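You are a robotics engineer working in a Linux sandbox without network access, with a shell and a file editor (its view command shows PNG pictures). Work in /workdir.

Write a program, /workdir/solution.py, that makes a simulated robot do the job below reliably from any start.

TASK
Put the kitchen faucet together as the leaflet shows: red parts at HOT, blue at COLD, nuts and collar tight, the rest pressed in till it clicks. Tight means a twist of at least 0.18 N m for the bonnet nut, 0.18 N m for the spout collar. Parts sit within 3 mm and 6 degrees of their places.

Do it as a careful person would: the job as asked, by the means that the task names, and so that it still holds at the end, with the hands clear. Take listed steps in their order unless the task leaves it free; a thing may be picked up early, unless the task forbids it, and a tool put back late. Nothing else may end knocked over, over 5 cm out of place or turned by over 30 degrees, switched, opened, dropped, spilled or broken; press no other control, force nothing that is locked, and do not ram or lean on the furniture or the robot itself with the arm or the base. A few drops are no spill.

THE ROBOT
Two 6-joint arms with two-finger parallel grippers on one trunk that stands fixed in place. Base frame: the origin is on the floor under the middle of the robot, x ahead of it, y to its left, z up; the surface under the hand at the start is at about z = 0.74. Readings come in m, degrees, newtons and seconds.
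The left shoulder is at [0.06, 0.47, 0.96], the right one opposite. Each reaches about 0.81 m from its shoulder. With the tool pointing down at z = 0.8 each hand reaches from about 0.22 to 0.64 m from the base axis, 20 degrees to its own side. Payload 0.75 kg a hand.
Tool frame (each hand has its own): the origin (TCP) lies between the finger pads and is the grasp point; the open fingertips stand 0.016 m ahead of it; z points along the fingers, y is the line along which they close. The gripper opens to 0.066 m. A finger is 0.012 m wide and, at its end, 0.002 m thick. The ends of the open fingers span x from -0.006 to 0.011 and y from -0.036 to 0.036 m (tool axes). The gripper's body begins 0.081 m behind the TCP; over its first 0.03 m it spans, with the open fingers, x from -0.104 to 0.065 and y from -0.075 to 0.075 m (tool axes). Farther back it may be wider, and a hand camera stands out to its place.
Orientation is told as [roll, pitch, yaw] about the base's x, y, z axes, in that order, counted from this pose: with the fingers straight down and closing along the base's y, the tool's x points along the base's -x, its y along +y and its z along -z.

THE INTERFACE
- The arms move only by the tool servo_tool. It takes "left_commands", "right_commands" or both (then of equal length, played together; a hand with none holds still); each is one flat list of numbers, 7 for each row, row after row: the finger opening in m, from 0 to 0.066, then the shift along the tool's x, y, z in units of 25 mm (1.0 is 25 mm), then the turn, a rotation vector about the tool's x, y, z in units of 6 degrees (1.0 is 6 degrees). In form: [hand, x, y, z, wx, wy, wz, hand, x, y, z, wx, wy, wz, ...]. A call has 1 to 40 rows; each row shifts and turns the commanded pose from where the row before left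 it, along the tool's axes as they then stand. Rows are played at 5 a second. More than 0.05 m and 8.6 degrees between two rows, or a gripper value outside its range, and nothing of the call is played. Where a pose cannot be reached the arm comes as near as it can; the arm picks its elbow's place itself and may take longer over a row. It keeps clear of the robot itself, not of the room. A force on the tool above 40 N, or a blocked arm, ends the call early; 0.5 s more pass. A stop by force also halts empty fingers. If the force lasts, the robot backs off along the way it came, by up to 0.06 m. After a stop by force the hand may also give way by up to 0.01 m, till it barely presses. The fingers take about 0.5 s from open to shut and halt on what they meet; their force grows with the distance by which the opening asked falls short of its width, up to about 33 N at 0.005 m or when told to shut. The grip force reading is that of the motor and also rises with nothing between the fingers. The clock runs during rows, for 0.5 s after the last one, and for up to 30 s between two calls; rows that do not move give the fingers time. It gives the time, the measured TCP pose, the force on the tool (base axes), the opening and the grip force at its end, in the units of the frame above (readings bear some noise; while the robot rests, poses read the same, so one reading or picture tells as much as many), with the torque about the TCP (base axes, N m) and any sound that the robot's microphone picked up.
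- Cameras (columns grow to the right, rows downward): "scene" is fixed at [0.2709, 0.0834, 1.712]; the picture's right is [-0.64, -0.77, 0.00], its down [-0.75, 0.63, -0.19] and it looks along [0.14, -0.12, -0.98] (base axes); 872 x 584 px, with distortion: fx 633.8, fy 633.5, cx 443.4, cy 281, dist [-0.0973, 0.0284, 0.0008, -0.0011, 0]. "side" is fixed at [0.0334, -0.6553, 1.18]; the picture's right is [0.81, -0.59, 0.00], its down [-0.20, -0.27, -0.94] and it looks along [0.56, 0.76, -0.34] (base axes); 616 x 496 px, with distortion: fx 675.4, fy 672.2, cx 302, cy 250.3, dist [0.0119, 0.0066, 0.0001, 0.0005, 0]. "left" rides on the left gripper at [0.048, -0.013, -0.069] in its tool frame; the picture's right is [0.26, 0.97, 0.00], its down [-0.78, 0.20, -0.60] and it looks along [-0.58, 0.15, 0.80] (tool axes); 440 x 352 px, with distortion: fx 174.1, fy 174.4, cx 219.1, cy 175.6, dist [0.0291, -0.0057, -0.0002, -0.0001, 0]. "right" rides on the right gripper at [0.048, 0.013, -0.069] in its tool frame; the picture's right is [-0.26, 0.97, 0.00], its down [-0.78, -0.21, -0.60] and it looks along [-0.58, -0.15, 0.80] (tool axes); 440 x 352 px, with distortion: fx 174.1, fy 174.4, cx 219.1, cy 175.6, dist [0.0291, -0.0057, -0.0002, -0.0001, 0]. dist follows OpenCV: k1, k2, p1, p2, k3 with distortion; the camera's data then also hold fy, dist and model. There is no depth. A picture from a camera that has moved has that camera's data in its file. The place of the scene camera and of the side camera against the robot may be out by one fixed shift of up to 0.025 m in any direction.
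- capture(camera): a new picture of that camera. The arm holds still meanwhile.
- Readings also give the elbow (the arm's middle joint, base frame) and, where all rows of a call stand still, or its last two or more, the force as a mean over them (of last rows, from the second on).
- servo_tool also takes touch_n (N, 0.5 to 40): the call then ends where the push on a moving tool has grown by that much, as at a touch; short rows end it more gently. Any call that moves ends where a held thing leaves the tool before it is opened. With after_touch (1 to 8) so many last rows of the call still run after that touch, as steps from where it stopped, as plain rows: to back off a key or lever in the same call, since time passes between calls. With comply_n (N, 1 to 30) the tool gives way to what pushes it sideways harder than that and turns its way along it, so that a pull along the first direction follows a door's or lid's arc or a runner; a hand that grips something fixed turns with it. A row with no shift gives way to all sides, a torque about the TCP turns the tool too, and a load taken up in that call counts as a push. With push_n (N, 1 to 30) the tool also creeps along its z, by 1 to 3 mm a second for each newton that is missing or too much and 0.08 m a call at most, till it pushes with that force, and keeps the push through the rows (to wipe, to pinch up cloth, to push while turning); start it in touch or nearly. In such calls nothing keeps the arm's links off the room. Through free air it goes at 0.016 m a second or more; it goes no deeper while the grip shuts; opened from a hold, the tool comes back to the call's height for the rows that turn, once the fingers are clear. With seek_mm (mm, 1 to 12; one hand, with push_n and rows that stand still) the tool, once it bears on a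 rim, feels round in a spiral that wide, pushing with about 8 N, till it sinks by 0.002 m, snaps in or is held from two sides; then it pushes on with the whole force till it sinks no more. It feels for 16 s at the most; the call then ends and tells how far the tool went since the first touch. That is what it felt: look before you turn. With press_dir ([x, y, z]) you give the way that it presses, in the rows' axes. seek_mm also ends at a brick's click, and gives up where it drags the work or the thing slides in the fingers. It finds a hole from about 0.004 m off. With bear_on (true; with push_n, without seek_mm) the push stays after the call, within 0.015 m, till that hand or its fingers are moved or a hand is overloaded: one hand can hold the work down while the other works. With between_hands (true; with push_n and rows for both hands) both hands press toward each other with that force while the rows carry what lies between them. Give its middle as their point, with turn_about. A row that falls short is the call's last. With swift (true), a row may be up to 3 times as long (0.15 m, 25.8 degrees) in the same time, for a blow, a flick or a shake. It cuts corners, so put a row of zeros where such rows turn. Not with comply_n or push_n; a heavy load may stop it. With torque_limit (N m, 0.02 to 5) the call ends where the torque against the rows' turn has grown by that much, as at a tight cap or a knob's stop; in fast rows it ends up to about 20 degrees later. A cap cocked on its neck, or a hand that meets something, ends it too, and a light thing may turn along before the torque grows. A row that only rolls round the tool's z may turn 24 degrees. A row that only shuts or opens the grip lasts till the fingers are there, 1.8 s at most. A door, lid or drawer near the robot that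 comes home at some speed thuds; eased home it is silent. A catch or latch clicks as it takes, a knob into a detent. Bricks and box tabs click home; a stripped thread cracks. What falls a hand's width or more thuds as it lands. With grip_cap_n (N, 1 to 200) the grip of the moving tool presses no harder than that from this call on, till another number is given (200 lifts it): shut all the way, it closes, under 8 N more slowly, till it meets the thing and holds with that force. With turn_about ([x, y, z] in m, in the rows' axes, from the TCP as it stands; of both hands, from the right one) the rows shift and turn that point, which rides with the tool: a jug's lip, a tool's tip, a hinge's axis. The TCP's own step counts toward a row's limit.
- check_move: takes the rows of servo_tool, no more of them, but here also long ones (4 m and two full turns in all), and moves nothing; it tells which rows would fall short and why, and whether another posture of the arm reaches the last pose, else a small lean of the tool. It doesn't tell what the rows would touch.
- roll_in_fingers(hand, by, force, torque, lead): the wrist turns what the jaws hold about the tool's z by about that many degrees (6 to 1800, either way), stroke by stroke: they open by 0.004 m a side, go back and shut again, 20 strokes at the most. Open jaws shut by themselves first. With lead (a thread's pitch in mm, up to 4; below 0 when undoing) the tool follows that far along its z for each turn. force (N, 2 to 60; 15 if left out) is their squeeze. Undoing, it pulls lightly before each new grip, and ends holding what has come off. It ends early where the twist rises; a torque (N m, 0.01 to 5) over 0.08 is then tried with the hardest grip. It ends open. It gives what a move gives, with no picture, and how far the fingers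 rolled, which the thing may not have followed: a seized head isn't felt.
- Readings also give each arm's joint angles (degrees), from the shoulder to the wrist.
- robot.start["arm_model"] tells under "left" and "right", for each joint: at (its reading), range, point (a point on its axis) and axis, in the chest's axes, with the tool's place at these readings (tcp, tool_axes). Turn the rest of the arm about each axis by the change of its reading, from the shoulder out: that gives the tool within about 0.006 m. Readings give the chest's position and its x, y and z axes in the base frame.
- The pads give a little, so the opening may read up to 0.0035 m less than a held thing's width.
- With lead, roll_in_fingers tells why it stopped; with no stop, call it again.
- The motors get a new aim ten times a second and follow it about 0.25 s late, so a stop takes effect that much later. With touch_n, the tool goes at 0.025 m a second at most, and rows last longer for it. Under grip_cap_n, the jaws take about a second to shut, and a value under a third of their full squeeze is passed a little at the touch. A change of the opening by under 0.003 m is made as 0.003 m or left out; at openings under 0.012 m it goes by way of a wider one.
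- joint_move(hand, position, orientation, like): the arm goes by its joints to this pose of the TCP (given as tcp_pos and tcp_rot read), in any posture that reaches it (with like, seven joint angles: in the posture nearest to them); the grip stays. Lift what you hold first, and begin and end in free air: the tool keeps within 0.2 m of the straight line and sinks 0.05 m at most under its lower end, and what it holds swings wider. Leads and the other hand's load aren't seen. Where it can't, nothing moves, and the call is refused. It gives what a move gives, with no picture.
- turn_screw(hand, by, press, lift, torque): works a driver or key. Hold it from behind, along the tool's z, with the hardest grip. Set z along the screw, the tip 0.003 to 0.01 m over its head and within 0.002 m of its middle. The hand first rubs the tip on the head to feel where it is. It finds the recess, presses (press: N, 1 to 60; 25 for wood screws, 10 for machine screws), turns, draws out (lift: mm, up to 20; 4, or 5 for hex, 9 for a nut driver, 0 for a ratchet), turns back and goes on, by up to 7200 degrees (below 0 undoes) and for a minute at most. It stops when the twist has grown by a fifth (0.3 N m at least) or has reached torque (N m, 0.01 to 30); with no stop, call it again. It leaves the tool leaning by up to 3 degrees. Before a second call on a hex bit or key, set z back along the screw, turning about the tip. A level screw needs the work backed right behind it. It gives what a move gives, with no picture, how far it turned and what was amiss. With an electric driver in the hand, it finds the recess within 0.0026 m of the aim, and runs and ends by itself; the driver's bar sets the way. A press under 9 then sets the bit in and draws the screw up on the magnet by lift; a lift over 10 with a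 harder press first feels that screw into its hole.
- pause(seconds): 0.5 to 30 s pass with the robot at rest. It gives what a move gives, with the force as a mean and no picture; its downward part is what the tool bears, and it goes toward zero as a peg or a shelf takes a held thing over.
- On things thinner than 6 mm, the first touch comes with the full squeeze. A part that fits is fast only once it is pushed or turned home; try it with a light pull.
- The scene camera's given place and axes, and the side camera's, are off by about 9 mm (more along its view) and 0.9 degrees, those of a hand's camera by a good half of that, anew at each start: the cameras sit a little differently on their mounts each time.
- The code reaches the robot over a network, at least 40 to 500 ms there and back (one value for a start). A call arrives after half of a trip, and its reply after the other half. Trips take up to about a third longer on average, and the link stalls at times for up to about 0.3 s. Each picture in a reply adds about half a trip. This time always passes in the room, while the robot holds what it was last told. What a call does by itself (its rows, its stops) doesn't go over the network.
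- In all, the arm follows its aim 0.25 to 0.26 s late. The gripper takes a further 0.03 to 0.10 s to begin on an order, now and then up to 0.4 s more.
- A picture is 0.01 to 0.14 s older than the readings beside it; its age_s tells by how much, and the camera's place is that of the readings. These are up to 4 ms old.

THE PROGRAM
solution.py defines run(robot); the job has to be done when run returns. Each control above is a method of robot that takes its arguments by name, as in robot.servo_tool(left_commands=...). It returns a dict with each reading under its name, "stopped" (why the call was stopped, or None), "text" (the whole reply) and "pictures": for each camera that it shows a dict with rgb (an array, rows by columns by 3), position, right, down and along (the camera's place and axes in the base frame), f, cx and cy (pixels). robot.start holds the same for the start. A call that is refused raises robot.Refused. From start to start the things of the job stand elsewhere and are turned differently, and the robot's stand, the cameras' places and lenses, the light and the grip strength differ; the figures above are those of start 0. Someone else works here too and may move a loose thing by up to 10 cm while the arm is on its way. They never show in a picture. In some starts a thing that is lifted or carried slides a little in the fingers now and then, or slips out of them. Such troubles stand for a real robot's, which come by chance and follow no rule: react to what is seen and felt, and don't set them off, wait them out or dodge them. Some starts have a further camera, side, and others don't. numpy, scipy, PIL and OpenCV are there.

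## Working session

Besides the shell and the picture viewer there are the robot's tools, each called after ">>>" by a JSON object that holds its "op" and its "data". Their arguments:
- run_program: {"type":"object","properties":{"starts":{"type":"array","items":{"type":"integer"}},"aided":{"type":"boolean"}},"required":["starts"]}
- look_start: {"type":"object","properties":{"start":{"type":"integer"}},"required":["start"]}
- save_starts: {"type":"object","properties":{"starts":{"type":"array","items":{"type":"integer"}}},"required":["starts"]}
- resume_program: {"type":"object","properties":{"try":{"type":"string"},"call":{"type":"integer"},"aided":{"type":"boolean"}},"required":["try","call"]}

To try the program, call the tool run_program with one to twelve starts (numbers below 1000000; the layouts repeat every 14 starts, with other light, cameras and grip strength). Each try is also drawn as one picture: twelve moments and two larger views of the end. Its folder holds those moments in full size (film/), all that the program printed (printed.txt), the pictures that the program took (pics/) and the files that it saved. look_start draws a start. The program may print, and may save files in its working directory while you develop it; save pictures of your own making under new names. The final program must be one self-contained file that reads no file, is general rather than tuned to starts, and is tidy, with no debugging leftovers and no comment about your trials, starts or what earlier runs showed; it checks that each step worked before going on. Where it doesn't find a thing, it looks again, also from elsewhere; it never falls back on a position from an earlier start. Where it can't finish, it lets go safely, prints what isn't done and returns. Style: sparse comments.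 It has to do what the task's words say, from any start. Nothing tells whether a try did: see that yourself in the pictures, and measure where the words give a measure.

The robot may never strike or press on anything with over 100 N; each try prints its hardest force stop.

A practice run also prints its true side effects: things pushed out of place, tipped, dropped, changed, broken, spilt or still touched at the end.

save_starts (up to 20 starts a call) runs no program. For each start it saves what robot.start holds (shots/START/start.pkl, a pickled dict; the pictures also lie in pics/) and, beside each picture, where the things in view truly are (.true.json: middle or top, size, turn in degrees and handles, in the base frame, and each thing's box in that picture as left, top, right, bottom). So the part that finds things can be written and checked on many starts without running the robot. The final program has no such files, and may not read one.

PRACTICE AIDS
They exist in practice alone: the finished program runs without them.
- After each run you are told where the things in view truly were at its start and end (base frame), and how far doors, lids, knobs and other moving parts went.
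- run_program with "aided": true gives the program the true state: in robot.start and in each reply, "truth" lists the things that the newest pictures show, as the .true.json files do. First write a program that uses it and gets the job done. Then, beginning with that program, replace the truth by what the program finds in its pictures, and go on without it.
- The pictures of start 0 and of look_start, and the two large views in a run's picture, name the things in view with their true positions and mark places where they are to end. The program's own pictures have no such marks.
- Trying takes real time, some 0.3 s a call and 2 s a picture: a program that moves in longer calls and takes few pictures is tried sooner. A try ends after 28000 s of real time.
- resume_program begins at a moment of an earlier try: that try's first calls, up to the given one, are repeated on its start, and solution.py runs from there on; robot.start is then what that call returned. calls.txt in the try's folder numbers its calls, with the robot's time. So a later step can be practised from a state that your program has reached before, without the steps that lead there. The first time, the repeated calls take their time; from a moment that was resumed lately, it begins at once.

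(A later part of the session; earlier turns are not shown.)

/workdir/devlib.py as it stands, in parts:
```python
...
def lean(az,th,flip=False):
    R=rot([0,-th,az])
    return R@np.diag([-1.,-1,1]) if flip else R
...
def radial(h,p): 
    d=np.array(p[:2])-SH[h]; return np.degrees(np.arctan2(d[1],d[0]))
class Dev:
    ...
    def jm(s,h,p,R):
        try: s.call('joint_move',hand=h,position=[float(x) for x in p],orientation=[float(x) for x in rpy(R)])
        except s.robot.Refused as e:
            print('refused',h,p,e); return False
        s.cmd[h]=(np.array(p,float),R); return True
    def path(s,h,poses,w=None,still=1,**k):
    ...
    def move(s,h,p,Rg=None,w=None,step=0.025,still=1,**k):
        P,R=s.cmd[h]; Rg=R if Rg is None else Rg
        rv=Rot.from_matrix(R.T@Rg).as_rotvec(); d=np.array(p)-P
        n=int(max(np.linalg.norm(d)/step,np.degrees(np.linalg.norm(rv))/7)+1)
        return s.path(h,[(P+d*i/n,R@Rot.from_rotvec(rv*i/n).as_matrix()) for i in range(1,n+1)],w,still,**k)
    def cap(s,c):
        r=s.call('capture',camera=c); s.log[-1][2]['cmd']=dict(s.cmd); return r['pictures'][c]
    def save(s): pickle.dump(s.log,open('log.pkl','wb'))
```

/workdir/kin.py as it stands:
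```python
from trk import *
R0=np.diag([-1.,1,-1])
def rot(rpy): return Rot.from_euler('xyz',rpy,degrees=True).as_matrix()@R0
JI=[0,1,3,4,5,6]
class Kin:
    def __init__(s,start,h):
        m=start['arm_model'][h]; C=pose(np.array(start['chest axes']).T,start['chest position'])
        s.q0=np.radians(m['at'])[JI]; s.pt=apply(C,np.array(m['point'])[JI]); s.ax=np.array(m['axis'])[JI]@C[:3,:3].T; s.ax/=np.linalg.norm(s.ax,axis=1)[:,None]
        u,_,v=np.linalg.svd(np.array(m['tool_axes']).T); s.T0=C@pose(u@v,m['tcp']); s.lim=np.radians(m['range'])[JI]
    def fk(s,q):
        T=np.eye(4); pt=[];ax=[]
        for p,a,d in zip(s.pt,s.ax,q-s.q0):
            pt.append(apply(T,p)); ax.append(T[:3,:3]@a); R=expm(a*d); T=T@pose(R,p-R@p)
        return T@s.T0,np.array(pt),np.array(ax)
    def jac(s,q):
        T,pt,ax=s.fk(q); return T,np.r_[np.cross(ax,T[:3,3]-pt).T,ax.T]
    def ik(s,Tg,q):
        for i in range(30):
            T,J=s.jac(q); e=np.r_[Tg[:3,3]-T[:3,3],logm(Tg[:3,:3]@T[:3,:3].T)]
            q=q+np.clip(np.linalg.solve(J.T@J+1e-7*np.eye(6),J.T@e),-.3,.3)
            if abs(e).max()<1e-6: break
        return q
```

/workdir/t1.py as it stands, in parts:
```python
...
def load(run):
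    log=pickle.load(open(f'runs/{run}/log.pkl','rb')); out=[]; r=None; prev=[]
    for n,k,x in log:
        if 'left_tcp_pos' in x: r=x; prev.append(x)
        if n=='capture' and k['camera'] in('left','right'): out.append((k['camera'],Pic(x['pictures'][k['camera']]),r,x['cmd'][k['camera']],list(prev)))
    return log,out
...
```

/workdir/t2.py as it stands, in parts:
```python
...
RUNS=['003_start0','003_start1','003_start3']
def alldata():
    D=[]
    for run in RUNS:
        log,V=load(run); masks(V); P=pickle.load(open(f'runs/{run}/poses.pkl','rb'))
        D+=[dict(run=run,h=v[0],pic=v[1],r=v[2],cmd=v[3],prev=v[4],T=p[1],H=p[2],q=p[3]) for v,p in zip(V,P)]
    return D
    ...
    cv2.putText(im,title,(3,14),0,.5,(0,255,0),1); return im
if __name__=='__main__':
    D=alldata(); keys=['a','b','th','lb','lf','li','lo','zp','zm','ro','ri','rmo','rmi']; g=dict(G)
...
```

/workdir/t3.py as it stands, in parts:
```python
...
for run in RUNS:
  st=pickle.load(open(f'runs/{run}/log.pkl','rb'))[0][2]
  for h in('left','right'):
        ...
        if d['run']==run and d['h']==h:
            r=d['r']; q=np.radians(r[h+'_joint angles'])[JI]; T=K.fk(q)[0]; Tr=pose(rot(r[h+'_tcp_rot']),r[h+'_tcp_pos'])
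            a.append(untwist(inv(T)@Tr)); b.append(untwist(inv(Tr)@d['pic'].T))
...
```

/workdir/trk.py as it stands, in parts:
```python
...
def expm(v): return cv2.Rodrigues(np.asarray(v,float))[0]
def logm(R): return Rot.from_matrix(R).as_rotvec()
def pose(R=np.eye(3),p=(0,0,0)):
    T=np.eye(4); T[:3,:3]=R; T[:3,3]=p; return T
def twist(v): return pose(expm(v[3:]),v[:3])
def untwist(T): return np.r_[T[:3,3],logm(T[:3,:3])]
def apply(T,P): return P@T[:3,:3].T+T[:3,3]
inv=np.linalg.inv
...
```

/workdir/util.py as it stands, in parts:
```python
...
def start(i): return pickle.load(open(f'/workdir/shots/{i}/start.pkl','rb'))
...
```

```bash
cd /workdir; cat > t4.py <<'EOF'
from t2 import *
from kin import *
from scipy.optimize import least_squares
np.set_printoptions(precision=2,suppress=True,linewidth=170)
S=np.r_[[1000]*3,[57.3]*3]
XN={'left':twist(np.array([48,-12.7,-68.5,-31.15,-23.95,72.44])/S),'right':twist(np.array([48,12.7,-68.9,-25.7,-33.35,100.8])/S)}
D=alldata(); KS={}
for run in RUNS:
    st=pickle.load(open(f'runs/{run}/log.pkl','rb'))[0][2]
    for h in('left','right'): KS[run,h]=Kin(st,h)
for d in D:
    K=KS[d['run'],d['h']]; h=d['h']; r=d['r']; q=np.radians(r[h+'_joint angles'])[JI]
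    T,J=K.jac(q); Tr=pose(rot(r[h+'_tcp_rot']),r[h+'_tcp_pos'])
    e=np.r_[Tr[:3,3]-T[:3,3],logm(Tr[:3,:3]@T[:3,:3].T)]; W=np.r_[[1/5e-5]*3,[1/5e-4]*3]
    d['q_']=q=q+np.linalg.solve((J.T*W**2)@J+np.eye(6)/5e-4**2,(J.T*W**2)@e)
    d['qc']=K.ik(pose(d['cmd'][1],d['cmd'][0]),q)
    T,pt,ax=K.fk(q); d['pt'],d['ax'],d['Tt']=pt,ax,T
    M=[(.8,(pt[1]+pt[2])/2,1),(.4,pt[2]*.65+pt[4]*.35,2),(.4,pt[2]*.2+pt[4]*.8,3),(.15,pt[4]+T[:3,2]*.04,4),(.45,apply(T,np.array([-.015,0,-.095])),5)]
    d['tau']=np.array([sum(ax[j]@np.cross(c-pt[j],[0,0,-9.81*m]) for m,c,l in M if l>=j) for j in range(6)])
    d['dir']=np.sign(q-np.radians(d['prev'][-2][h+'_joint angles'])[JI])
def fit(run,feats,src='tcp',show=False,hs=('left','right')):
    DD=[d for d in D if d['run']==run and d['q']>.55 and d['h'] in hs]; nf=len(feats(DD[0])); n=6+6*nf
    def f(x,raw=False):
        F=pose(expm([0,0,x[2]]),[.5+x[0],x[1],x[3]]); R=[]
        for d in DD:
            c=x[4:4+n] if d['h']=='left' else x[4+n:]
            dq=(c[6:].reshape(nf,6)*feats(d)).sum(0); A=np.eye(4)
            for p,a,e in zip(d['pt'],d['ax'],dq): Q=expm(a*e); A=A@pose(Q,p-Q@p)
            Tc=A@(d['Tt']@XN[d['h']] if src=='tcp' else d['pic'].T)@twist(c[:6]); e=untwist(inv(F@d['T'])@Tc)
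            if raw:
                Tw=F@d['T']; Xi=inv(XN[d['h']]); R.append(np.r_[(Tc@Xi)[:3,3]-(Tw@Xi)[:3,3],Tw[:3,:3]@e[3:]]*S)
            else:
                if 'L' not in d: d['L']=np.linalg.cholesky(inv(inv(d['H']+np.eye(6))+np.diag(np.repeat([2e-4,1e-3],3)**2))).T
                R.append(d['L']@e)
        return np.array(R) if raw else np.r_[np.ravel(R),x/.05]
    s=least_squares(f,np.zeros(4+2*n),loss='soft_l1',x_scale=.01,max_nfev=15)
    R=f(s.x,True); print(run,src,nf,'cost',round(s.cost),'med',np.median(abs(R),0),'F',s.x[:4]*[1000,1000,57.3,1000])
    if show:
        for k in range(2): c=s.x[4+k*n:4+(k+1)*n]; print('  X',c[:6]*S,'\n',np.degrees(c[6:].reshape(nf,6)))
    return R,DD
if __name__=='__main__':
  one=np.ones(6)
  for run in RUNS:
    fit(run,lambda d:np.array([one]),'cam'); fit(run,lambda d:np.array([one]),show=True)
    fit(run,lambda d:np.array([one,d['tau']]),show=True)
    fit(run,lambda d:np.array([one,d['tau'],np.tanh(d['tau']/.02),d['dir']]),show=True)
EOF
time python3 t4.py
```

```text
003_start0 cam 1 cost 152 med [0.41 0.37 0.36 0.11 0.2  0.06] F [6.85 7.73 0.87 5.59]
003_start0 tcp 1 cost 132 med [0.43 0.25 0.28 0.12 0.17 0.07] F [9.36 7.79 0.89 0.7 ]
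  X [-5.27  2.89 -1.67 -0.41  0.68 -1.2 ] 
 [[-1.72 -0.48  0.68  2.02  2.14  1.38]]
  X [ 2.14  1.09  2.01 -0.26 -0.31  0.58] 
 [[-0.69 -0.37  0.02  4.03 -1.11  0.66]]
003_start0 tcp 2 cost 878 med [1.25 0.91 1.03 0.6  0.69 0.25] F [13.13  3.14  0.28 -1.43]
  X [-5.02  3.95  0.16  0.24  0.6  -1.25] 
 [[-1.35 -0.1   0.06  1.24  0.56  1.38]
 [-0.   -0.04  0.3  -0.02  0.04 -0.  ]]
  X [ 0.75 -1.58  3.92 -0.13 -0.2   1.43] 
 [[-0.6  -0.02 -0.02  2.33 -0.38  1.27]
 [ 0.   -0.03 -0.15  0.07 -0.04 -0.  ]]
003_start0 tcp 4 cost 710 med [0.89 1.24 0.88 0.28 0.24 0.18] F [ 8.71  6.66  0.66 -1.46]
  X [-5.05  3.16 -0.5  -0.08  0.73 -1.14] 
 [[-1.51 -0.08  0.19  1.9   1.26  1.37]
 [ 0.   -0.07  0.33 -0.05  0.1  -0.  ]
 [-0.   -0.08  0.19 -0.14  0.02 -0.02]
 [ 0.06 -0.02 -0.01  0.15  0.04  0.07]]
  X [ 3.62  1.21  1.44 -0.38 -0.21  1.2 ] 
 [[-0.33 -0.    0.01  3.48 -0.7   1.1 ]
 [ 0.    0.04 -0.14 -0.01  0.07  0.  ]
 [-0.   -0.    0.01  0.23 -0.01  0.02]
 [-0.06 -0.06 -0.05  0.2   0.03 -0.13]]
003_start1 cam 1 cost 113 med [0.34 0.14 0.39 0.09 0.19 0.07] F [10.24  2.93  0.29 -1.56]
003_start1 tcp 1 cost 151 med [0.48 0.19 0.33 0.1  0.18 0.07] F [9.91 3.7  0.31 0.42]
  X [ -2.49   5.77 -11.75   0.21   0.06  -0.3 ] 
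 [[-0.19 -0.3   0.23 -0.6   0.65  0.29]]
  X [ 8.04 -1.38 -0.7  -0.15 -0.86  0.41] 
 [[-0.26 -0.33  0.05  1.64 -0.55  0.88]]
003_start1 tcp 2 cost 176 med [0.48 0.21 0.32 0.11 0.25 0.12] F [10.2   3.66  0.3  -0.22]
  X [ -2.44   5.84 -11.85   0.22   0.05  -0.3 ] 
 [[-0.2  -0.06  0.17 -0.61  0.61  0.28]
 [-0.   -0.02  0.   -0.16 -0.04  0.  ]]
  X [ 7.69 -1.52 -0.59 -0.17 -0.78  0.55] 
 [[-0.29 -0.03 -0.01  1.68 -0.52  0.93]
 [ 0.   -0.02 -0.02  0.08  0.12 -0.  ]]
003_start1 tcp 4 cost 216 med [0.44 0.23 0.44 0.13 0.18 0.16] F [10.74  4.38  0.45 -0.6 ]
  X [ -2.59   5.7  -11.61   0.25   0.1   -0.28] 
 [[-0.29 -0.04  0.04 -0.57  0.39  0.29]
 [-0.   -0.03  0.11  0.    0.01  0.  ]
 [ 0.   -0.04  0.04 -0.03 -0.01  0.02]
 [ 0.01  0.   -0.    0.01 -0.03 -0.  ]]
  X [ 8.07 -1.54 -0.85 -0.16 -0.87  0.47] 
 [[-0.29  0.06  0.02  1.66 -0.44  0.93]
 [-0.   -0.01 -0.16  0.02  0.04 -0.  ]
 [-0.    0.06  0.02 -0.   -0.01 -0.  ]
 [-0.03  0.02 -0.   -0.01 -0.03  0.21]]
003_start3 cam 1 cost 352 med [0.76 0.38 0.5  0.2  0.33 0.16] F [ 7.89  0.92 -0.27 -1.27]
003_start3 tcp 1 cost 207 med [0.49 0.31 0.39 0.15 0.24 0.08] F [ 9.35 -0.93 -0.3  -0.08]
  X [ 1.26  4.87  4.67 -0.28 -0.63  0.07] 
 [[ 1.51  0.44 -0.95 -3.72  0.34 -0.43]]
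  X [-4.74  2.66 -5.59 -0.11  1.19 -2.12] 
 [[ 0.39  0.06 -0.27 -1.67  0.66 -2.89]]
003_start3 tcp 2 cost 391 med [0.55 0.44 0.52 0.19 0.23 0.27] F [ 8.99 -0.47 -0.32 -1.02]
  X [-0.16  4.17  4.81 -0.47 -0.32  0.5 ] 
 [[ 1.33 -0.1  -0.18 -3.29 -0.23 -0.59]
 [-0.    0.02 -0.01 -0.09  0.01 -0.  ]]
  X [-5.32  2.97 -5.35 -0.14  1.33 -2.29] 
 [[ 0.59  0.01  0.01 -1.97  0.19 -2.65]
 [ 0.   -0.02  0.05  0.01  0.03  0.  ]]
003_start3 tcp 4 cost 491 med [0.77 1.09 0.47 0.31 0.29 0.32] F [ 8.89 -1.72 -0.24  0.23]
  X [ 0.76  4.8   3.94 -0.34 -0.55  0.59] 
 [[ 1.25 -0.09 -0.16 -2.96 -0.28 -0.8 ]
 [-0.    0.05 -0.01 -0.01 -0.02 -0.  ]
 [ 0.   -0.09 -0.16 -0.32 -0.08 -0.  ]
 [-0.   -0.01 -0.   -0.07 -0.04  0.06]]
  X [-5.25  2.32 -5.65 -0.13  1.32 -2.21] 
 [[ 0.62 -0.03  0.02 -2.11  0.26 -2.58]
 [ 0.   -0.03  0.12  0.07 -0.07  0.  ]
 [-0.   -0.03  0.02  0.17 -0.17  0.04]
 [ 0.03 -0.04 -0.06 -0.01 -0.03 -0.12]]
real	0m34.357s
user	0m41.812s
sys	0m0.376s
```

```bash
cd /workdir; python3 - <<'EOF'
s=open('t4.py').read()
s=s.replace("    s=least_squares(f,np.zeros(4+2*n),loss='soft_l1',x_scale=.01,max_nfev=15)\n","""    class s: x=np.zeros(4+2*n)
    for it in range(3):
        r=f(s.x); J=np.stack([(f(s.x+e*1e-6)-r)/1e-6 for e in np.eye(len(s.x))],1); W=np.ones(len(r)); m=6*len(DD)
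        for k in range(10):
            dx=-np.linalg.solve(J.T@(J*W[:,None]),J.T@(W*r)); e=(r+J@dx)[:m].reshape(-1,6); W[:m]=np.repeat(1/(1+(e**2).sum(1)/10),6)
        s.x=s.x+dx
    s.cost=5*np.log(1+(e**2).sum(1)/10).sum()
""")
s=s[:s.index("if __name__")]+"""if __name__=='__main__':
  one=np.ones(6)
  for run in RUNS:
    fit(run,lambda d:np.array([one]),'cam'); fit(run,lambda d:np.array([one]))
    fit(run,lambda d:np.array([one,d['tau']]),show=True)
    fit(run,lambda d:np.array([one,d['tau'],np.tanh(d['tau']/.02)]))
    R,DD=fit(run,lambda d:np.array([one,d['tau'],d['dir']]))
  print(np.c_[R,[d['q'] for d in DD]][:22])
"""
open('t4.py','w').write(s)
EOF
time python3 t4.py
```

```text
003_start0 cam 1 cost 145 med [0.41 0.28 0.36 0.12 0.19 0.07] F [7.83 7.83 0.88 4.01]
003_start0 tcp 1 cost 118 med [0.39 0.21 0.31 0.11 0.16 0.06] F [7.89 7.4  0.87 4.22]
003_start0 tcp 2 cost 112 med [0.33 0.19 0.31 0.09 0.17 0.06] F [7.19 7.23 0.86 6.61]
  X [-5.46  3.9  -2.95 -0.33  0.75 -1.23] 
 [[-1.54 -1.59  1.17  2.02  2.5   1.44]
 [ 0.    0.08 -0.11 -0.59 -0.36  0.4 ]]
  X [ 2.09  1.94  0.82 -0.2  -0.37  0.62] 
 [[-0.56 -1.42  0.5   4.03 -0.9   0.72]
 [ 0.    0.05 -0.02 -0.2  -0.27  0.21]]
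003_start0 tcp 3 cost 109 med [0.35 0.18 0.3  0.09 0.17 0.05] F [7.03 7.21 0.86 6.91]
003_start0 tcp 3 cost 107 med [0.4  0.19 0.3  0.08 0.16 0.05] F [7.28 7.37 0.86 6.38]
003_start1 cam 1 cost 111 med [0.36 0.1  0.34 0.09 0.17 0.07] F [10.07  2.61  0.29 -0.17]
003_start1 tcp 1 cost 141 med [0.46 0.17 0.3  0.1  0.16 0.07] F [10.14  3.83  0.33  0.65]
003_start1 tcp 2 cost 137 med [0.45 0.15 0.29 0.11 0.16 0.07] F [10.5   3.44  0.3   0.63]
  X [ -2.44   6.6  -12.79   0.29   0.06  -0.28] 
 [[-0.22 -0.21  0.62 -0.6   0.69  0.27]
 [ 0.    0.02 -0.2  -0.95 -0.52  0.39]]
  X [ 8.09 -1.37 -0.47 -0.16 -0.86  0.39] 
 [[-0.31 -0.41  0.34  1.63 -0.59  0.85]
 [ 0.    0.01 -0.1   0.18  0.38 -0.17]]
003_start1 tcp 3 cost 135 med [0.43 0.16 0.29 0.09 0.15 0.06] F [10.45  3.45  0.31  0.77]
003_start1 tcp 3 cost 134 med [0.43 0.14 0.29 0.09 0.16 0.09] F [10.64  3.55  0.3   0.47]
003_start3 cam 1 cost 166 med [0.37 0.27 0.28 0.13 0.2  0.07] F [10.16 -0.64 -0.31 -1.88]
003_start3 tcp 1 cost 187 med [0.51 0.3  0.41 0.13 0.23 0.08] F [ 9.95 -0.72 -0.31 -1.1 ]
003_start3 tcp 2 cost 178 med [0.47 0.24 0.38 0.11 0.21 0.06] F [10.77 -0.96 -0.31 -2.76]
  X [ 1.24  4.59  5.01 -0.28 -0.62  0.1 ] 
 [[ 1.43  1.02 -0.97 -3.74  0.21 -0.46]
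 [ 0.   -0.03 -0.07 -0.55  0.19  0.33]]
  X [-5.14  2.34 -5.11 -0.18  1.35 -2.31] 
 [[ 0.33  0.88 -0.4  -1.72  0.51 -2.67]
 [ 0.   -0.06 -0.02  0.45  0.27  0.17]]
003_start3 tcp 3 cost 176 med [0.47 0.28 0.39 0.12 0.2  0.07] F [10.7  -0.98 -0.31 -2.64]
003_start3 tcp 3 cost 169 med [0.53 0.3  0.28 0.12 0.19 0.06] F [11.04 -0.69 -0.3  -2.96]
[[ 0.68  0.3  -0.07 -0.08  0.01  0.    0.74]
 [ 1.02 -0.31 -0.06  0.1   0.36  0.01  0.72]
 [ 0.08  0.69 -0.69 -0.22 -0.09 -0.08  0.64]
 [ 0.81 -0.19  0.51  0.04  0.29 -0.07  0.69]
 [ 0.39  0.13  0.12 -0.02  0.15 -0.01  0.75]
 [ 0.79  0.29 -0.11 -0.09  0.39 -0.06  0.68]
 [ 0.39  0.96 -0.03 -0.35  0.19 -0.49  0.74]
 [ 0.32  0.3   0.11 -0.05  0.26  0.03  0.76]
 [-0.14  0.09 -0.28  0.03 -0.03  0.04  0.72]
 [ 0.71  0.33 -0.33 -0.11  0.16  0.04  0.7 ]
 [-0.07  0.13 -0.18 -0.03  0.04 -0.03  0.68]
 [ 0.73 -0.44 -0.22 -0.02  0.24 -0.08  0.78]
 [ 0.2  -0.39  0.67 -0.09  0.29 -0.01  0.73]
 [ 0.    0.32  0.02 -0.1   0.05 -0.05  0.65]
 [-0.28 -3.41 -0.55  0.34 -0.05 -0.    0.59]
 [-0.06  0.69  0.44 -0.12  0.12 -0.07  0.75]
 [-1.13 -1.01 -0.14  0.33 -0.42  0.3   0.76]
 [-0.66  4.67 -1.95 -0.67 -0.95 -1.69  0.75]
 [-5.02 -6.53 -1.43  1.91 -2.07  3.06  0.81]
 [-2.68 -1.55  2.06  0.44  0.11  0.36  0.71]
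 [-0.05  0.13  0.74 -0.09 -0.39 -0.04  0.8 ]
 [-0.77  0.01 -0.01 -0.04  0.33 -0.13  0.71]]
real	0m10.449s
user	0m10.282s
sys	0m0.368s
```

```bash
cd /workdir; cat > t5.py <<'EOF'
from t4 import *
np.set_printoptions(precision=3,suppress=True,linewidth=170)
def gfe(q,pt,ax,T):
    dirs=[(pt[2]-pt[1],1),(pt[4]-pt[2],2),(T[:3,2]*.1,4),(T[:3,0]*.1,5)]
    return np.array([[ax[j]@np.cross(v,[0,0,-9.81]) if l>=j else 0 for v,l in dirs] for j in range(6)])
for run in RUNS:
 for h in('left','right'):
  DD=[d for d in D if d['run']==run and d['h']==h]; K=KS[run,h]; out=[]
  tau=[];dq=[];Gf=[]
  for d in DD:
    T,J=K.jac(d['q_']); r=d['r']; tau.append(J.T@np.r_[r.get(h+'_mean force',r[h+'_force']),r[h+'_wrist_torque']]); dq.append(d['qc']-d['q_']); Gf.append(gfe(d['q_'],d['pt'],d['ax'],T))
  tau,dq,Gf=map(np.array,(tau,dq,Gf))
  print(run,h)
  for j in range(6):
    m=abs(Gf[:,j]).max(0)>1e-3; A=np.c_[dq[:,j],Gf[:,j][:,m]]; c=np.linalg.lstsq(A,-tau[:,j],rcond=None)[0]
    if run==RUNS[0] or j<3: print('  j',j,'K,masses',c,'res',round((A@c+tau[:,j]).std(),3),'friction range',np.percentile(tau[:,j],[0,15,85,100]))
EOF
python3 t5.py
```

```text
003_start0 left
  j 0 K,masses [53.259] res 0.422 friction range [-1.347 -0.118  0.413  1.351]
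  j 1 K,masses [-5.912  0.61  -0.691 -0.438 -0.07 ] res 1.043 friction range [-2.177 -0.468  1.379  2.159]
  j 2 K,masses [260.976   0.585   1.307  -0.683] res 1.554 friction range [-3.493 -2.177  3.531  3.858]
  j 3 K,masses [-12.777  -0.864  -0.103] res 0.098 friction range [-0.198 -0.108  0.116  0.261]
  j 4 K,masses [90.205 -3.784  0.086] res 1.826 friction range [-2.656 -1.419  2.815  3.136]
  j 5 K,masses [6.739 1.36 ] res 0.045 friction range [-0.1   -0.065  0.088  0.129]
003_start0 right
  j 0 K,masses [35.853] res 0.431 friction range [-1.273 -0.185  0.386  1.087]
  j 1 K,masses [-7.561  0.37  -0.665  0.235 -0.36 ] res 1.04 friction range [-1.83  -0.326  1.571  2.696]
  j 2 K,masses [200.725   0.331   1.284  -0.488] res 1.907 friction range [-3.274 -2.218  3.658  3.881]
  j 3 K,masses [ 7.983 -0.419 -0.112] res 0.099 friction range [-0.216 -0.12   0.133  0.219]
  j 4 K,masses [142.04   -4.707  -0.293] res 1.785 friction range [-2.49  -1.367  2.783  3.093]
  j 5 K,masses [10.624  1.06 ] res 0.042 friction range [-0.139 -0.118  0.11   0.124]
003_start1 left
  j 0 K,masses [48.26] res 0.38 friction range [-1.318 -0.17   0.248  1.251]
  j 1 K,masses [-10.353   1.076  -1.095  -0.929  -0.105] res 0.995 friction range [-2.028 -0.501  1.442  2.157]
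  j 2 K,masses [236.921   0.673  -3.014  -0.878] res 1.259 friction range [-3.267 -2.036  3.51   3.796]
003_start1 right
  j 0 K,masses [34.776] res 0.368 friction range [-1.159 -0.141  0.372  0.87 ]
  j 1 K,masses [ 0.533  1.333 -1.17  -1.144  0.01 ] res 0.894 friction range [-1.942 -0.63   1.015  1.986]
  j 2 K,masses [233.15    0.578  -2.504  -0.846] res 1.44 friction range [-3.142 -1.651  3.148  3.337]
003_start3 left
  j 0 K,masses [49.318] res 0.411 friction range [-1.311 -0.254  0.356  1.425]
  j 1 K,masses [17.314  1.515 -1.225 -2.378 -0.402] res 0.876 friction range [-1.856 -0.439  1.275  1.818]
  j 2 K,masses [204.685   0.613  -2.371  -0.14 ] res 1.603 friction range [-3.132 -2.219  2.995  3.536]
003_start3 right
  j 0 K,masses [36.863] res 0.436 friction range [-1.084 -0.276  0.351  1.186]
  j 1 K,masses [-9.492  1.445 -1.352 -1.015 -0.007] res 0.921 friction range [-1.853 -0.182  1.352  1.887]
  j 2 K,masses [187.751   0.809  -2.053   0.317] res 1.796 friction range [-3.108 -2.183  3.36   3.533]
```

```bash
cd /workdir; cat > t5.py <<'EOF'
from t4 import *
np.set_printoptions(precision=3,suppress=True,linewidth=170)
def gfe(q,pt,ax,T):
    dirs=[(pt[2]-pt[1],1),(pt[4]-pt[2],2),(T[:3,2]*.1,4),(T[:3,0]*.1,5)]
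    return np.array([[ax[j]@np.cross(v,[0,0,-9.81]) if l>=j else 0 for v,l in dirs] for j in range(6)])
for name in('pinv','three','wrist3','dls.01','dls.03','dls.1'):
 for run in RUNS[:2]:
  DD=[d for d in D if d['run']==run]; A=[];b=[]
  for d in DD:
    h=d['h']; K=KS[run,h]; T,J=K.jac(d['q_']); r=d['r']; F=r.get(h+'_mean force',r[h+'_force']); dq=d['qc']-d['q_']; Gf=gfe(d['q_'],d['pt'],d['ax'],T)
    if name=='pinv': M=np.linalg.pinv(J[:3].T)
    if name=='three': M=np.c_[inv(J[:3,:3].T),np.zeros((3,3))]
    if name=='wrist3': M=inv(J.T)[:3]
    if name[:3]=='dls': M=(inv(J@J.T+float(name[3:])**2*np.eye(6))@J)[:3]
    A.append(-M@np.c_[np.diag(dq),Gf]); b.append(F)
  A=np.concatenate(A); b=np.ravel(b); c=np.linalg.lstsq(A,b,rcond=None)[0]; print(name,run,c,(A@c-b).std().round(2),b.std().round(2))
EOF
python3 t5.py
```

```text
pinv 003_start0 [      4.736     114.406     422.377     -42.437     409.449 -274740.698      -1.027       1.353       0.776       0.242] 2.62 6.4
pinv 003_start1 [    31.907    108.278    413.472     19.754    351.366 -67894.325     -0.816      1.201      0.601      0.064] 2.26 6.0
three 003_start0 [ 52.209 123.53  104.738  -0.     -0.      0.      0.513  -0.143   0.609  -0.698] 3.69 6.4
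three 003_start1 [ 41.52  138.395 114.833  -0.      0.      0.      0.613   0.111  -3.101  -0.83 ] 2.92 6.0
wrist3 003_start0 [   41.909   115.921    73.624  -118.942  -176.023    30.781     0.602     0.261 -6267.561     0.   ] 2.79 6.4
wrist3 003_start1 [   35.9     132.474    75.438   -84.647   -99.379    14.646     0.747     0.292 -3021.014     0.   ] 2.02 6.0
dls.01 003_start0 [  66.17   125.275   84.77  -284.341 -194.198   17.753    0.649    0.279 3709.398  457.769] 2.62 6.4
dls.01 003_start1 [  37.413  134.062   76.421 -102.111 -101.01    12.414    0.765    0.284  282.215  -88.11 ] 2.01 6.0
dls.03 003_start0 [  67.865  132.903   93.214 -296.758 -207.047   20.291    0.679    0.297  415.309   47.043] 2.61 6.4
dls.03 003_start1 [  38.094  142.133   83.479 -114.87  -106.503   13.442    0.804    0.301   -7.691  -18.326] 2.0 6.0
dls.1 003_start0 [  70.092  184.846  180.634 -348.967 -262.651   23.511    0.816    0.468   25.623   -0.751] 2.92 6.4
dls.1 003_start1 [  40.704  200.502  161.628 -125.154 -121.569   15.282    1.013    0.477  -55.865  -12.306] 2.22 6.0
```

```bash
cd /workdir; cat > solution.py <<'EOF'
import sys; sys.path.insert(0,'/workdir')
from devlib import *
from kin import Kin,JI,pose
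def run(robot):
    d=Dev(robot); h='left'; K=Kin(robot.start,h)
    def jrows(qs,still=2):
        Ts=[K.fk(q)[0] for q in qs]; r=d.path(h,[(T[:3,3],T[:3,:3]) for T in Ts],still=still); r['qc']=qs[-1]; return r
    try:
        d.jm('right',[0.25,-0.3,1.0],lean(0,0))
        d.jm(h,[0.5,0.1,0.92],lean(-40,15))
        q0=K.ik(pose(d.cmd[h][1],d.cmd[h][0]),np.radians(d.r[h+'_joint angles'])[JI])
        for j,st in enumerate([.1,.25,.2,.2,.15,.2]):
            for k in list(range(1,7))+list(range(5,-9,-1))+list(range(-7,1)):
                q=q0.copy(); q[j]+=np.radians(st*k); jrows([q])['tag']=('sweep',j)
        rs=np.random.RandomState(0); amp=np.radians([.5,1.4,1.,.6,.6,.6])
        for k in range(12):
            q=q0+np.radians(rs.randn(6)*1.0)
            n=[4,6,8][k%3]; seq=[]
            for i in range(n): seq+=[q+amp*(-1)**i*(1.3-.9*i/n)]*(1+k//6)
            jrows(seq+[q])['tag']=('dither',n,1+k//6)
    finally: d.save()
EOF
```

```text
(no output)
```

>>> {"op": "run_program", "data": {"starts": [0]}}

```text
start 0: the program crashed; ended at 204 s after 171 calls; force stops 0; side effects: none; picture: runs/004_start0/film.png
truly, at the start (base frame, m): red valve cartridge middle [0.429, 0.197, 0.772], turned -62.0 degrees; blue valve cartridge middle [0.478, 0.223, 0.772], turned -62.0 degrees; spout bushing middle [0.423, -0.247, 0.778], turned -91.0 degrees; bonnet nut middle [0.29, 0.197, 0.749], turned -89.0 degrees; bonnet nut middle [0.347, 0.052, 0.749], turned -88.0 degrees; cross handle middle [0.415, 0.003, 0.756], turned -98.0 degrees; cross handle middle [0.362, -0.123, 0.756], turned -56.0 degrees; red index button middle [0.522, 0.247, 0.76], turned -62.0 degrees; blue index button middle [0.562, 0.268, 0.76], turned -62.0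 degrees; spout collar middle [0.289, -0.029, 0.752], turned -75.0 degrees; gooseneck spout middle [0.518, -0.215, 0.852], turned -91.0 degrees; cartridge board middle [0.493, 0.232, 0.749], turned -62.0 degrees; spout board middle [0.499, -0.232, 0.762], turned -91.0 degrees
truly, at the end (base frame, m): red valve cartridge middle [0.429, 0.197, 0.772], turned -62.0 degrees; blue valve cartridge middle [0.478, 0.223, 0.772], turned -62.0 degrees; spout bushing middle [0.423, -0.247, 0.778], turned -91.0 degrees; bonnet nut middle [0.29, 0.197, 0.749], turned -89.0 degrees; bonnet nut middle [0.347, 0.052, 0.749], turned -88.0 degrees; cross handle middle [0.415, 0.003, 0.756], turned -98.0 degrees; cross handle middle [0.362, -0.123, 0.756], turned -56.0 degrees; red index button middle [0.522, 0.247, 0.76], turned -62.0 degrees; blue index button middle [0.562, 0.268, 0.76], turned -62.0 degrees; spout collar middle [0.289, -0.029, 0.752], turned -75.0 degrees; gooseneck spout middle [0.518, -0.215, 0.852], turned -91.0 degrees; cartridge board middle [0.493, 0.232, 0.749], turned -62.0 degrees; faucet leaflet middle [0.769, 0.073, 0.873], turned -80.0 degrees; spout board middle [0.499, -0.232, 0.762], turned -91.0 degrees; wall plate middle [0.803, 0.438, 0.951], turned -90.0 degrees
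Traceback (most recent call last):
  File "solution.py", line 20, in run
    jrows(seq+[q])['tag']=('dither',n,1+k//6)
    ~~~~~^^^^^^^^^
  File "solution.py", line 7, in jrows
    Ts=[K.fk(q)[0] for q in qs]; r=d.path(h,[(T[:3,3],T[:3,:3]) for T in Ts],still=still); r['qc']=qs[-1]; return r
                                   ~~~~~~^^^^^^^^^^^^^^^^^^^^^^^^^^^^^^^^^^^^^^^^^^^^^^^^
  File "/workdir/devlib.py", line 38, in path
    r=s.call('servo_tool',**{h+'_commands':[float(x) for x in rows]},**k)
  File "/workdir/devlib.py", line 18, in call
    r=getattr(s.robot,name)(**k)
Refused: row 1 steps farther than a row can; nothing moved
```

```bash
cd /workdir; cat > t6.py <<'EOF'
from kin import *
import pickle,sys
np.set_printoptions(precision=2,suppress=True,linewidth=200)
log=pickle.load(open('runs/004_start0/log.pkl','rb')); h='left'; K=Kin(log[0][2],h)
def qof(K,r,h):
    q=np.radians(r[h+'_joint angles'])[JI]; T,J=K.jac(q); Tr=pose(rot(r[h+'_tcp_rot']),r[h+'_tcp_pos'])
    e=np.r_[Tr[:3,3]-T[:3,3],logm(Tr[:3,:3]@T[:3,:3].T)]; W=np.r_[[1/5e-5]*3,[1/5e-4]*3]
    return q+np.linalg.solve((J.T*W**2)@J+np.eye(6)/5e-4**2,(J.T*W**2)@e)
R=[r for n,k,r in log if 'tag' in r]; q0=R[27]['qc']
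for j in range(6):
    S=[r for r in R if r['tag']==('sweep',j)]
    qc=np.degrees([r['qc'][j]-q0[j] for r in S]); q=np.degrees([qof(K,r,h)-q0 for r in S])
    print('j',j); print(' qc',qc); print(' q ',q[:,j]); print(' others ptp',np.ptp(q,axis=0))
    F=np.array([r[h+'_mean force']+r[h+'_wrist_torque'] for r in S]); dq=np.radians(qc-q[:,j]); 
    c=np.linalg.lstsq(np.c_[dq,np.ones(len(dq))],F,rcond=None)[0]; print(' dF/dq',c[0],'res',(F-np.c_[dq,np.ones(len(dq))]@c).std(0),'J^T',K.jac(q0)[1].T@c[0])
for r in R:
    if r['tag'][0]=='dither': print(r['tag'],np.degrees(r['qc']-qof(K,r,h)),r[h+'_mean force'])
EOF
python3 t6.py
```

```text
j 0
 qc [ 0.1  0.2  0.3  0.4  0.5  0.6  0.5  0.4  0.3  0.2  0.1  0.  -0.1 -0.2 -0.3 -0.4 -0.5 -0.6 -0.7 -0.8 -0.7 -0.6 -0.5 -0.4 -0.3 -0.2 -0.1  0. ]
 q  [ 0.17  0.17  0.17  0.18  0.23  0.31  0.32  0.33  0.32  0.32  0.31  0.3   0.28  0.21  0.08 -0.02 -0.09 -0.14 -0.29 -0.34 -0.34 -0.36 -0.37 -0.36 -0.35 -0.33 -0.32 -0.23]
 others ptp [0.69 0.32 0.43 0.11 0.85 0.25]
 dF/dq [-336.32  389.68  -66.49   -2.67   -2.48    2.1 ] res [2.56 1.98 0.69 0.05 0.06 0.06] J^T [-49.16  54.94 143.57 -14.03  97.88   2.13]
j 1
 qc [ 0.25  0.5   0.75  1.    1.25  1.5   1.25  1.    0.75  0.5   0.25  0.   -0.25 -0.5  -0.75 -1.   -1.25 -1.5  -1.75 -2.   -1.75 -1.5  -1.25 -1.   -0.75 -0.5  -0.25  0.  ]
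 q  [0.83 0.86 1.24 1.57 1.69 1.92 1.94 1.91 1.93 1.89 1.9  1.89 1.88 1.63 1.58 1.25 1.1  0.62 0.53 0.31 0.29 0.28 0.27 0.29 0.28 0.29 0.28 0.65]
 others ptp [0.16 1.68 0.25 0.4  0.92 0.14]
 dF/dq [-287.66  252.02  139.71    0.53    0.9     1.47] res [3.57 3.08 0.92 0.07 0.07 0.04] J^T [ -5.95 -64.    45.89  -0.99  67.59   1.45]
j 2
 qc [ 0.2  0.4  0.6  0.8  1.   1.2  1.   0.8  0.6  0.4  0.2  0.  -0.2 -0.4 -0.6 -0.8 -1.  -1.2 -1.4 -1.6 -1.4 -1.2 -1.  -0.8 -0.6 -0.4 -0.2  0. ]
 q  [ 0.5   0.63  0.84  0.84  1.09  1.11  1.12  1.12  1.06  1.02  0.94  0.62  0.44  0.34 -0.1  -0.15 -0.25 -0.68 -0.73 -0.85 -0.93 -0.67 -0.6  -0.37 -0.29  0.04  0.14  0.26]
 others ptp [0.03 0.25 2.06 0.07 0.74 0.07]
 dF/dq [ 645.26 -533.04  279.73    0.67    3.69   -0.69] res [4.2  3.62 1.   0.06 0.07 0.02] J^T [  -3.47 -191.06 -298.26    0.41 -172.69   -0.15]
j 3
 qc [ 0.2  0.4  0.6  0.8  1.   1.2  1.   0.8  0.6  0.4  0.2  0.  -0.2 -0.4 -0.6 -0.8 -1.  -1.2 -1.4 -1.6 -1.4 -1.2 -1.  -0.8 -0.6 -0.4 -0.2  0. ]
 q  [-0.01 -0.01  0.33  0.34  0.74  1.13  1.14  0.64  0.64  0.64  0.14  0.13 -0.37 -0.37 -0.37 -0.86 -0.86 -1.37 -1.37 -1.66 -1.66 -1.26 -1.26 -0.81 -0.81 -0.47 -0.47 -0.47]
 others ptp [0.09 0.09 0.23 2.81 0.81 0.22]
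 dF/dq [ 33.85 -13.51  14.86   7.6   -1.23  -1.77] res [3.19 2.63 0.81 0.05 0.08 0.02] J^T [-4.81 -5.98 -9.66 -8.89 -3.49 -3.41]
j 4
 qc [ 0.15  0.3   0.45  0.6   0.75  0.9   0.75  0.6   0.45  0.3   0.15  0.   -0.15 -0.3  -0.45 -0.6  -0.75 -0.9  -1.05 -1.2  -1.05 -0.9  -0.75 -0.6  -0.45 -0.3  -0.15  0.  ]
 q  [ 0.45  0.48  0.58  0.58  0.58  1.26  1.08  1.08  0.79  0.79  0.59  0.29  0.29  0.01  0.18 -0.11 -0.52 -0.5  -0.97 -0.95 -0.91 -0.92 -0.87 -0.9  -0.12 -0.12 -0.12  0.08]
 others ptp [0.04 0.09 0.32 0.12 2.23 0.09]
 dF/dq [ 705.17 -602.97  114.76    3.23    4.76   -1.48] res [2.31 1.85 0.75 0.06 0.07 0.02] J^T [   5.93  -97.37 -260.68    1.74 -179.22   -1.24]
j 5
 qc [ 0.2  0.4  0.6  0.8  1.   1.2  1.   0.8  0.6  0.4  0.2  0.  -0.2 -0.4 -0.6 -0.8 -1.  -1.2 -1.4 -1.6 -1.4 -1.2 -1.  -0.8 -0.6 -0.4 -0.2  0. ]
 q  [ 0.17  0.17  0.48  0.48  0.57  0.88  0.88  0.88  0.9   0.61  0.59  0.3  -0.01 -0.01 -0.35 -0.7  -0.71 -1.06 -1.06 -1.34 -1.35 -1.34 -1.02 -0.91 -0.89 -0.53 -0.53 -0.53]
 others ptp [0.06 0.08 0.4  0.29 0.56 2.25]
 dF/dq [ 80.4  -19.73   3.2   -2.14   4.26 -12.22] res [3.04 2.56 0.85 0.09 0.08 0.03] J^T [ -8.85  -2.93 -17.36  -4.42 -12.61 -10.67]
```

```bash
cd /workdir; cat >> t6.py <<'EOF'
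print()
for r in R[:28]+R[28:56:2]:
    T=K.fk(r['qc'])[0]
    print(r['tag'][1],np.degrees(r['qc']-q0),np.degrees(qof(K,r,h)-r['qc']),(r[h+'_tcp_pos']-T[:3,3])*1000,r[h+'_mean force'],r[h+'_wrist_torque'])
EOF
python3 t6.py | tail -42
```

```text
0 [0.1 0.  0.  0.  0.  0. ] [ 0.07  0.54  0.99 -0.15 -0.07  0.2 ] [ -3.55   2.77 -11.3 ] [-6.83, 5.88, -0.45] [-0.03, -0.05, 0.03]
0 [0.2 0.  0.  0.  0.  0. ] [-0.03  0.55  0.99 -0.15 -0.11  0.2 ] [ -2.81   3.43 -11.3 ] [-7.92, 6.49, -0.66] [-0.03, -0.03, 0.02]
0 [0.3 0.  0.  0.  0.  0. ] [-0.13  0.56  0.94 -0.15 -0.1   0.21] [ -2.06   4.1  -11.2 ] [-8.28, 7.44, -0.96] [-0.05, -0.07, -0.05]
0 [0.4 0.  0.  0.  0.  0. ] [-0.22  0.61  0.84 -0.15 -0.03  0.21] [ -1.31   4.66 -11.1 ] [-7.84, 6.67, -0.69] [-0.03, -0.01, 0.07]
0 [0.5 0.  0.  0.  0.  0. ] [-0.27  0.63  0.81 -0.16 -0.05  0.19] [ -0.75   4.93 -11.1 ] [-8.0, 7.77, -0.43] [-0.08, 0.0, 0.04]
0 [0.6 0.  0.  0.  0.  0. ] [-0.29  0.65  0.77 -0.17 -0.02  0.18] [ -0.6    5.09 -11.1 ] [-3.03, 3.12, 1.02] [0.02, 0.08, 0.04]
0 [0.5 0.  0.  0.  0.  0. ] [-0.18  0.66  0.77 -0.17 -0.02  0.18] [ -1.35   4.23 -11.2 ] [-2.51, 2.75, 0.58] [0.05, 0.1, 0.06]
0 [0.4 0.  0.  0.  0.  0. ] [-0.07  0.65  0.79 -0.16 -0.08  0.19] [ -2.01   3.36 -11.2 ] [-2.91, 2.76, 0.66] [0.06, 0.08, 0.08]
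0 [0.3 0.  0.  0.  0.  0. ] [ 0.02  0.66  0.8  -0.15 -0.08  0.09] [ -2.66   2.6  -11.3 ] [-4.19, 3.02, -0.13] [-0.02, -0.04, 0.09]
0 [0.2 0.  0.  0.  0.  0. ] [ 0.12  0.66  0.78 -0.16 -0.08  0.08] [ -3.21   1.83 -11.2 ] [-8.79, 7.01, -1.08] [-0.03, -0.06, 0.06]
0 [0.1 0.  0.  0.  0.  0. ] [ 0.21  0.67  0.77 -0.16 -0.1   0.08] [ -3.75   1.07 -11.2 ] [-8.12, 6.16, -0.46] [-0.03, 0.02, 0.05]
0 [0. 0. 0. 0. 0. 0.] [ 0.3   0.69  0.74 -0.19 -0.12 -0.02] [ -4.1   0.3 -11.2] [-2.43, 1.67, 0.62] [0.09, 0.09, 0.13]
0 [-0.1  0.   0.   0.   0.   0. ] [ 0.38  0.66  0.74 -0.18 -0.17 -0.03] [ -4.55  -0.47 -10.9 ] [-1.98, 1.52, 1.28] [0.08, 0.15, -0.07]
0 [-0.2  0.   0.   0.   0.   0. ] [ 0.41  0.68  0.77 -0.19 -0.17 -0.01] [ -4.79  -0.54 -11.3 ] [1.48, -1.59, 1.3] [0.05, 0.13, 0.0]
0 [-0.3  0.   0.   0.   0.   0. ] [ 0.38  0.7   0.76 -0.18 -0.19 -0.03] [ -4.53  -0.41 -11.4 ] [-4.8, 3.03, -0.14] [-0.05, -0.03, 0.01]
0 [-0.4  0.   0.   0.   0.   0. ] [ 0.38  0.71  0.75 -0.18 -0.19 -0.03] [ -4.47  -0.48 -11.4 ] [-5.26, 3.34, -0.23] [-0.03, -0.03, 0.02]
0 [-0.5  0.   0.   0.   0.   0. ] [ 0.41  0.71  0.74 -0.19 -0.2  -0.01] [ -4.61  -0.75 -11.4 ] [-3.46, 2.31, 0.19] [0.01, 0.02, -0.01]
0 [-0.6  0.   0.   0.   0.   0. ] [ 0.46  0.73  0.75 -0.19 -0.21 -0.04] [ -4.95  -1.13 -11.6 ] [-3.34, 2.15, -0.37] [0.0, 0.0, -0.01]
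0 [-0.7  0.   0.   0.   0.   0. ] [ 0.41  0.74  0.73 -0.19 -0.22 -0.01] [ -4.49  -0.8  -11.6 ] [-3.96, 2.58, -0.03] [0.0, -0.01, 0.03]
0 [-0.8  0.   0.   0.   0.   0. ] [ 0.46  0.74  0.73 -0.19 -0.22 -0.04] [ -4.82  -1.18 -11.6 ] [-3.82, 2.3, 0.21] [-0.02, 0.04, -0.07]
0 [-0.7  0.   0.   0.   0.   0. ] [ 0.36  0.73  0.75 -0.19 -0.45 -0.04] [ -3.69  -0.8  -11.5 ] [1.75, -1.74, 1.32] [-0.02, 0.01, -0.05]
0 [-0.6  0.   0.   0.   0.   0. ] [ 0.24  0.74  0.75 -0.18 -0.42  0.  ] [ -3.05   0.07 -11.6 ] [-0.88, 0.68, 0.86] [-0.06, 0.0, -0.1]
0 [-0.5  0.   0.   0.   0.   0. ] [ 0.13  0.77  0.71 -0.2  -0.35  0.1 ] [ -2.41   1.05 -11.7 ] [-1.15, 1.73, 0.61] [-0.08, -0.05, -0.09]
0 [-0.4  0.   0.   0.   0.   0. ] [ 0.04  0.81  0.66 -0.19  0.27  0.1 ] [ -3.27   3.02 -12.3 ] [-8.75, 7.16, -1.18] [-0.09, -0.06, -0.02]
0 [-0.3  0.   0.   0.   0.   0. ] [-0.05  0.83  0.63 -0.19  0.25  0.1 ] [ -2.53   3.59 -12.3 ] [-5.89, 5.14, -0.22] [0.03, 0.05, -0.05]
0 [-0.2  0.   0.   0.   0.   0. ] [-0.13  0.83  0.62 -0.24  0.25  0.12] [ -1.89   4.26 -12.2 ] [-6.14, 6.02, -0.43] [0.0, 0.01, -0.1]
0 [-0.1  0.   0.   0.   0.   0. ] [-0.22  0.86  0.56 -0.26  0.28  0.18] [ -1.15   4.93 -12.2 ] [-6.37, 6.03, -0.93] [-0.06, 0.01, -0.08]
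0 [0. 0. 0. 0. 0. 0.] [-0.23  0.82  0.57 -0.26  0.4   0.18] [ -1.4   5.3 -11.9] [-7.97, 7.01, -1.05] [-0.08, -0.09, 0.03]
1 [0.   0.25 0.   0.   0.   0.  ] [-0.21  0.58  0.55 -0.27  0.26  0.19] [-0.96  4.68 -9.29] [-4.42, 4.22, 0.55] [0.05, 0.11, 0.0]
1 [0.   0.75 0.   0.   0.   0.  ] [-0.2   0.49  0.57 -0.27 -0.11  0.2 ] [-0.16  3.83 -8.18] [-3.48, 3.65, 1.28] [-0.02, 0.02, 0.05]
1 [0.   1.25 0.   0.   0.   0.  ] [-0.17  0.44  0.58 -0.26  0.12  0.21] [-1.03  4.15 -7.97] [-3.34, 3.07, 1.99] [0.05, 0.07, 0.06]
1 [0.   1.25 0.   0.   0.   0.  ] [-0.14  0.69  0.55 -0.26 -0.02  0.18] [ -0.93   3.65 -10.17] [-2.93, 2.74, 0.88] [-0.08, -0.06, 0.03]
1 [0.   0.75 0.   0.   0.   0.  ] [-0.13  1.18  0.46 -0.26  0.5   0.18] [ -2.36   4.73 -14.88] [-5.62, 5.14, -1.34] [0.0, 0.01, 0.08]
1 [0.   0.25 0.   0.   0.   0.  ] [-0.1   1.65  0.43 -0.3   0.41  0.1 ] [ -2.36   4.58 -19.39] [-2.78, 2.28, -2.64] [-0.09, -0.11, 0.06]
1 [ 0.   -0.25  0.    0.    0.    0.  ] [-0.11  2.13  0.37  0.09  0.23  0.07] [ -2.73   3.31 -23.71] [7.02, -5.73, -1.5] [0.03, -0.03, 0.02]
1 [ 0.   -0.75  0.    0.    0.    0.  ] [-0.09  2.33  0.39  0.1   0.33  0.07] [ -3.16   3.51 -25.93] [4.32, -3.39, -3.32] [-0.07, -0.06, -0.01]
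1 [ 0.   -1.25  0.    0.    0.    0.  ] [-0.1   2.35  0.33  0.04  0.51  0.08] [ -3.06   3.77 -25.95] [3.61, -2.45, -3.69] [-0.09, -0.07, -0.04]
1 [ 0.   -1.75  0.    0.    0.    0.  ] [-0.08  2.28  0.33  0.02  0.25  0.14] [ -2.23   2.91 -25.08] [6.6, -5.44, -2.54] [-0.11, -0.04, 0.03]
1 [ 0.   -1.75  0.    0.    0.    0.  ] [-0.06  2.04  0.37  0.03  0.18  0.15] [ -2.23   2.61 -22.88] [7.35, -6.22, -1.26] [0.07, 0.1, 0.01]
1 [ 0.   -1.25  0.    0.    0.    0.  ] [-0.06  1.52  0.38  0.03 -0.06  0.15] [ -1.46   1.97 -17.45] [6.6, -5.37, 0.38] [0.03, 0.12, 0.04]
1 [ 0.   -0.75  0.    0.    0.    0.  ] [-0.06  1.03  0.42  0.03 -0.12  0.15] [ -1.26   1.71 -12.73] [5.17, -4.19, 1.57] [0.07, 0.11, -0.03]
1 [ 0.   -0.25  0.    0.    0.    0.  ] [-0.07  0.53  0.42  0.03 -0.12  0.15] [-0.93  1.61 -7.71] [-0.02, -0.04, 2.92] [0.06, 0.11, 0.02]
```

```bash
cd /workdir; cat > solution.py <<'EOF'
import sys; sys.path.insert(0,'/workdir')
from devlib import *
def run(robot):
    d=Dev(robot); T=robot.start['truth']
    def at(n): return sorted([t['centre'] for t in T if t['name']==n],key=lambda c:-c[1])
    try:
        for h,sg in(('right',-1),('left',1)): d.jm(h,[0.25,sg*0.3,1.0],lean(0,0))
        d.cap('scene')
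        for h,sg in(('left',1),('right',-1)):
            views=[((0.40,0.10,0.98),0,0),((0.45,0.10,0.93),-40,0),((0.45,0.10,0.93),-80,0),((0.45,0.10,0.93),-130,0),((0.45,0.10,0.93),40,0),
              ((0.51,0.10,0.92),-40,10),((0.51,0.10,0.89),-10,20),((0.51,0.10,0.89),-70,20),((0.51,0.0,0.92),-45,28),((0.42,0.0,0.9),-50,10)]
            for p,az,th in views:
                d.move(h,np.array(p)*[1,sg,1],lean(az*sg,th),w=.066); d.cap(h)
            for p,az in(((0.36,0.1*sg,0.9),150*-sg),((0.45,0.1*sg,0.93),0)):
                d.move(h,p,lean(-60*sg,0),w=.066); d.move(h,p,lean(az,0))
                for w in(.066,.052,.038,.024,.012,0):
                    d.move(h,p,w=w,still=3); d.cap(h); d.log[-1][2]['tag']='finger'
            names=['red valve cartridge','red index button','bonnet nut','spout collar'] if h=='left' else ['cross handle','spout bushing']
            for n in names:
                c=np.array(at(n)[0 if n!='cross handle' else -1]); r=radial(h,c)
                d.move(h,[c[0],c[1],.9] if n!='spout bushing' else [c[0]-.05,c[1],.9],lean(r,0),w=.066)
                for da,th,dz in((0,0,.055),(-35,15,.05),(30,30,.055),(0,45,.06)):
                    if n=='spout bushing': c0=c+[-.02,0,-.01]; da=-r-10+da/3
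                    else: c0=c
                    d.move(h,c0+[0,0,dz],lean(r+da,th)); d.cap(h); d.log[-1][2]['tag']=n
                d.move(h,d.cmd[h][0]+[-.02,0,.08])
            if h=='right':
                c=np.array(at('gooseneck spout')[0])
                for p,az,th in(([c[0]-.12,c[1]+.1,.93],-30,25),([c[0]-.03,c[1]+.12,.95],-70,25),([c[0]-.15,c[1]+.05,1.02],-10,10)):
                    d.move(h,p,lean(az,th)); d.cap(h); d.log[-1][2]['tag']='spout'
            d.move(h,[0.3,sg*0.1,1.03],lean(-20*sg,0)); d.jm(h,[0.25,sg*0.3,1.0],lean(0,0))
    finally: d.save()
EOF
```

```text
(no output)
```

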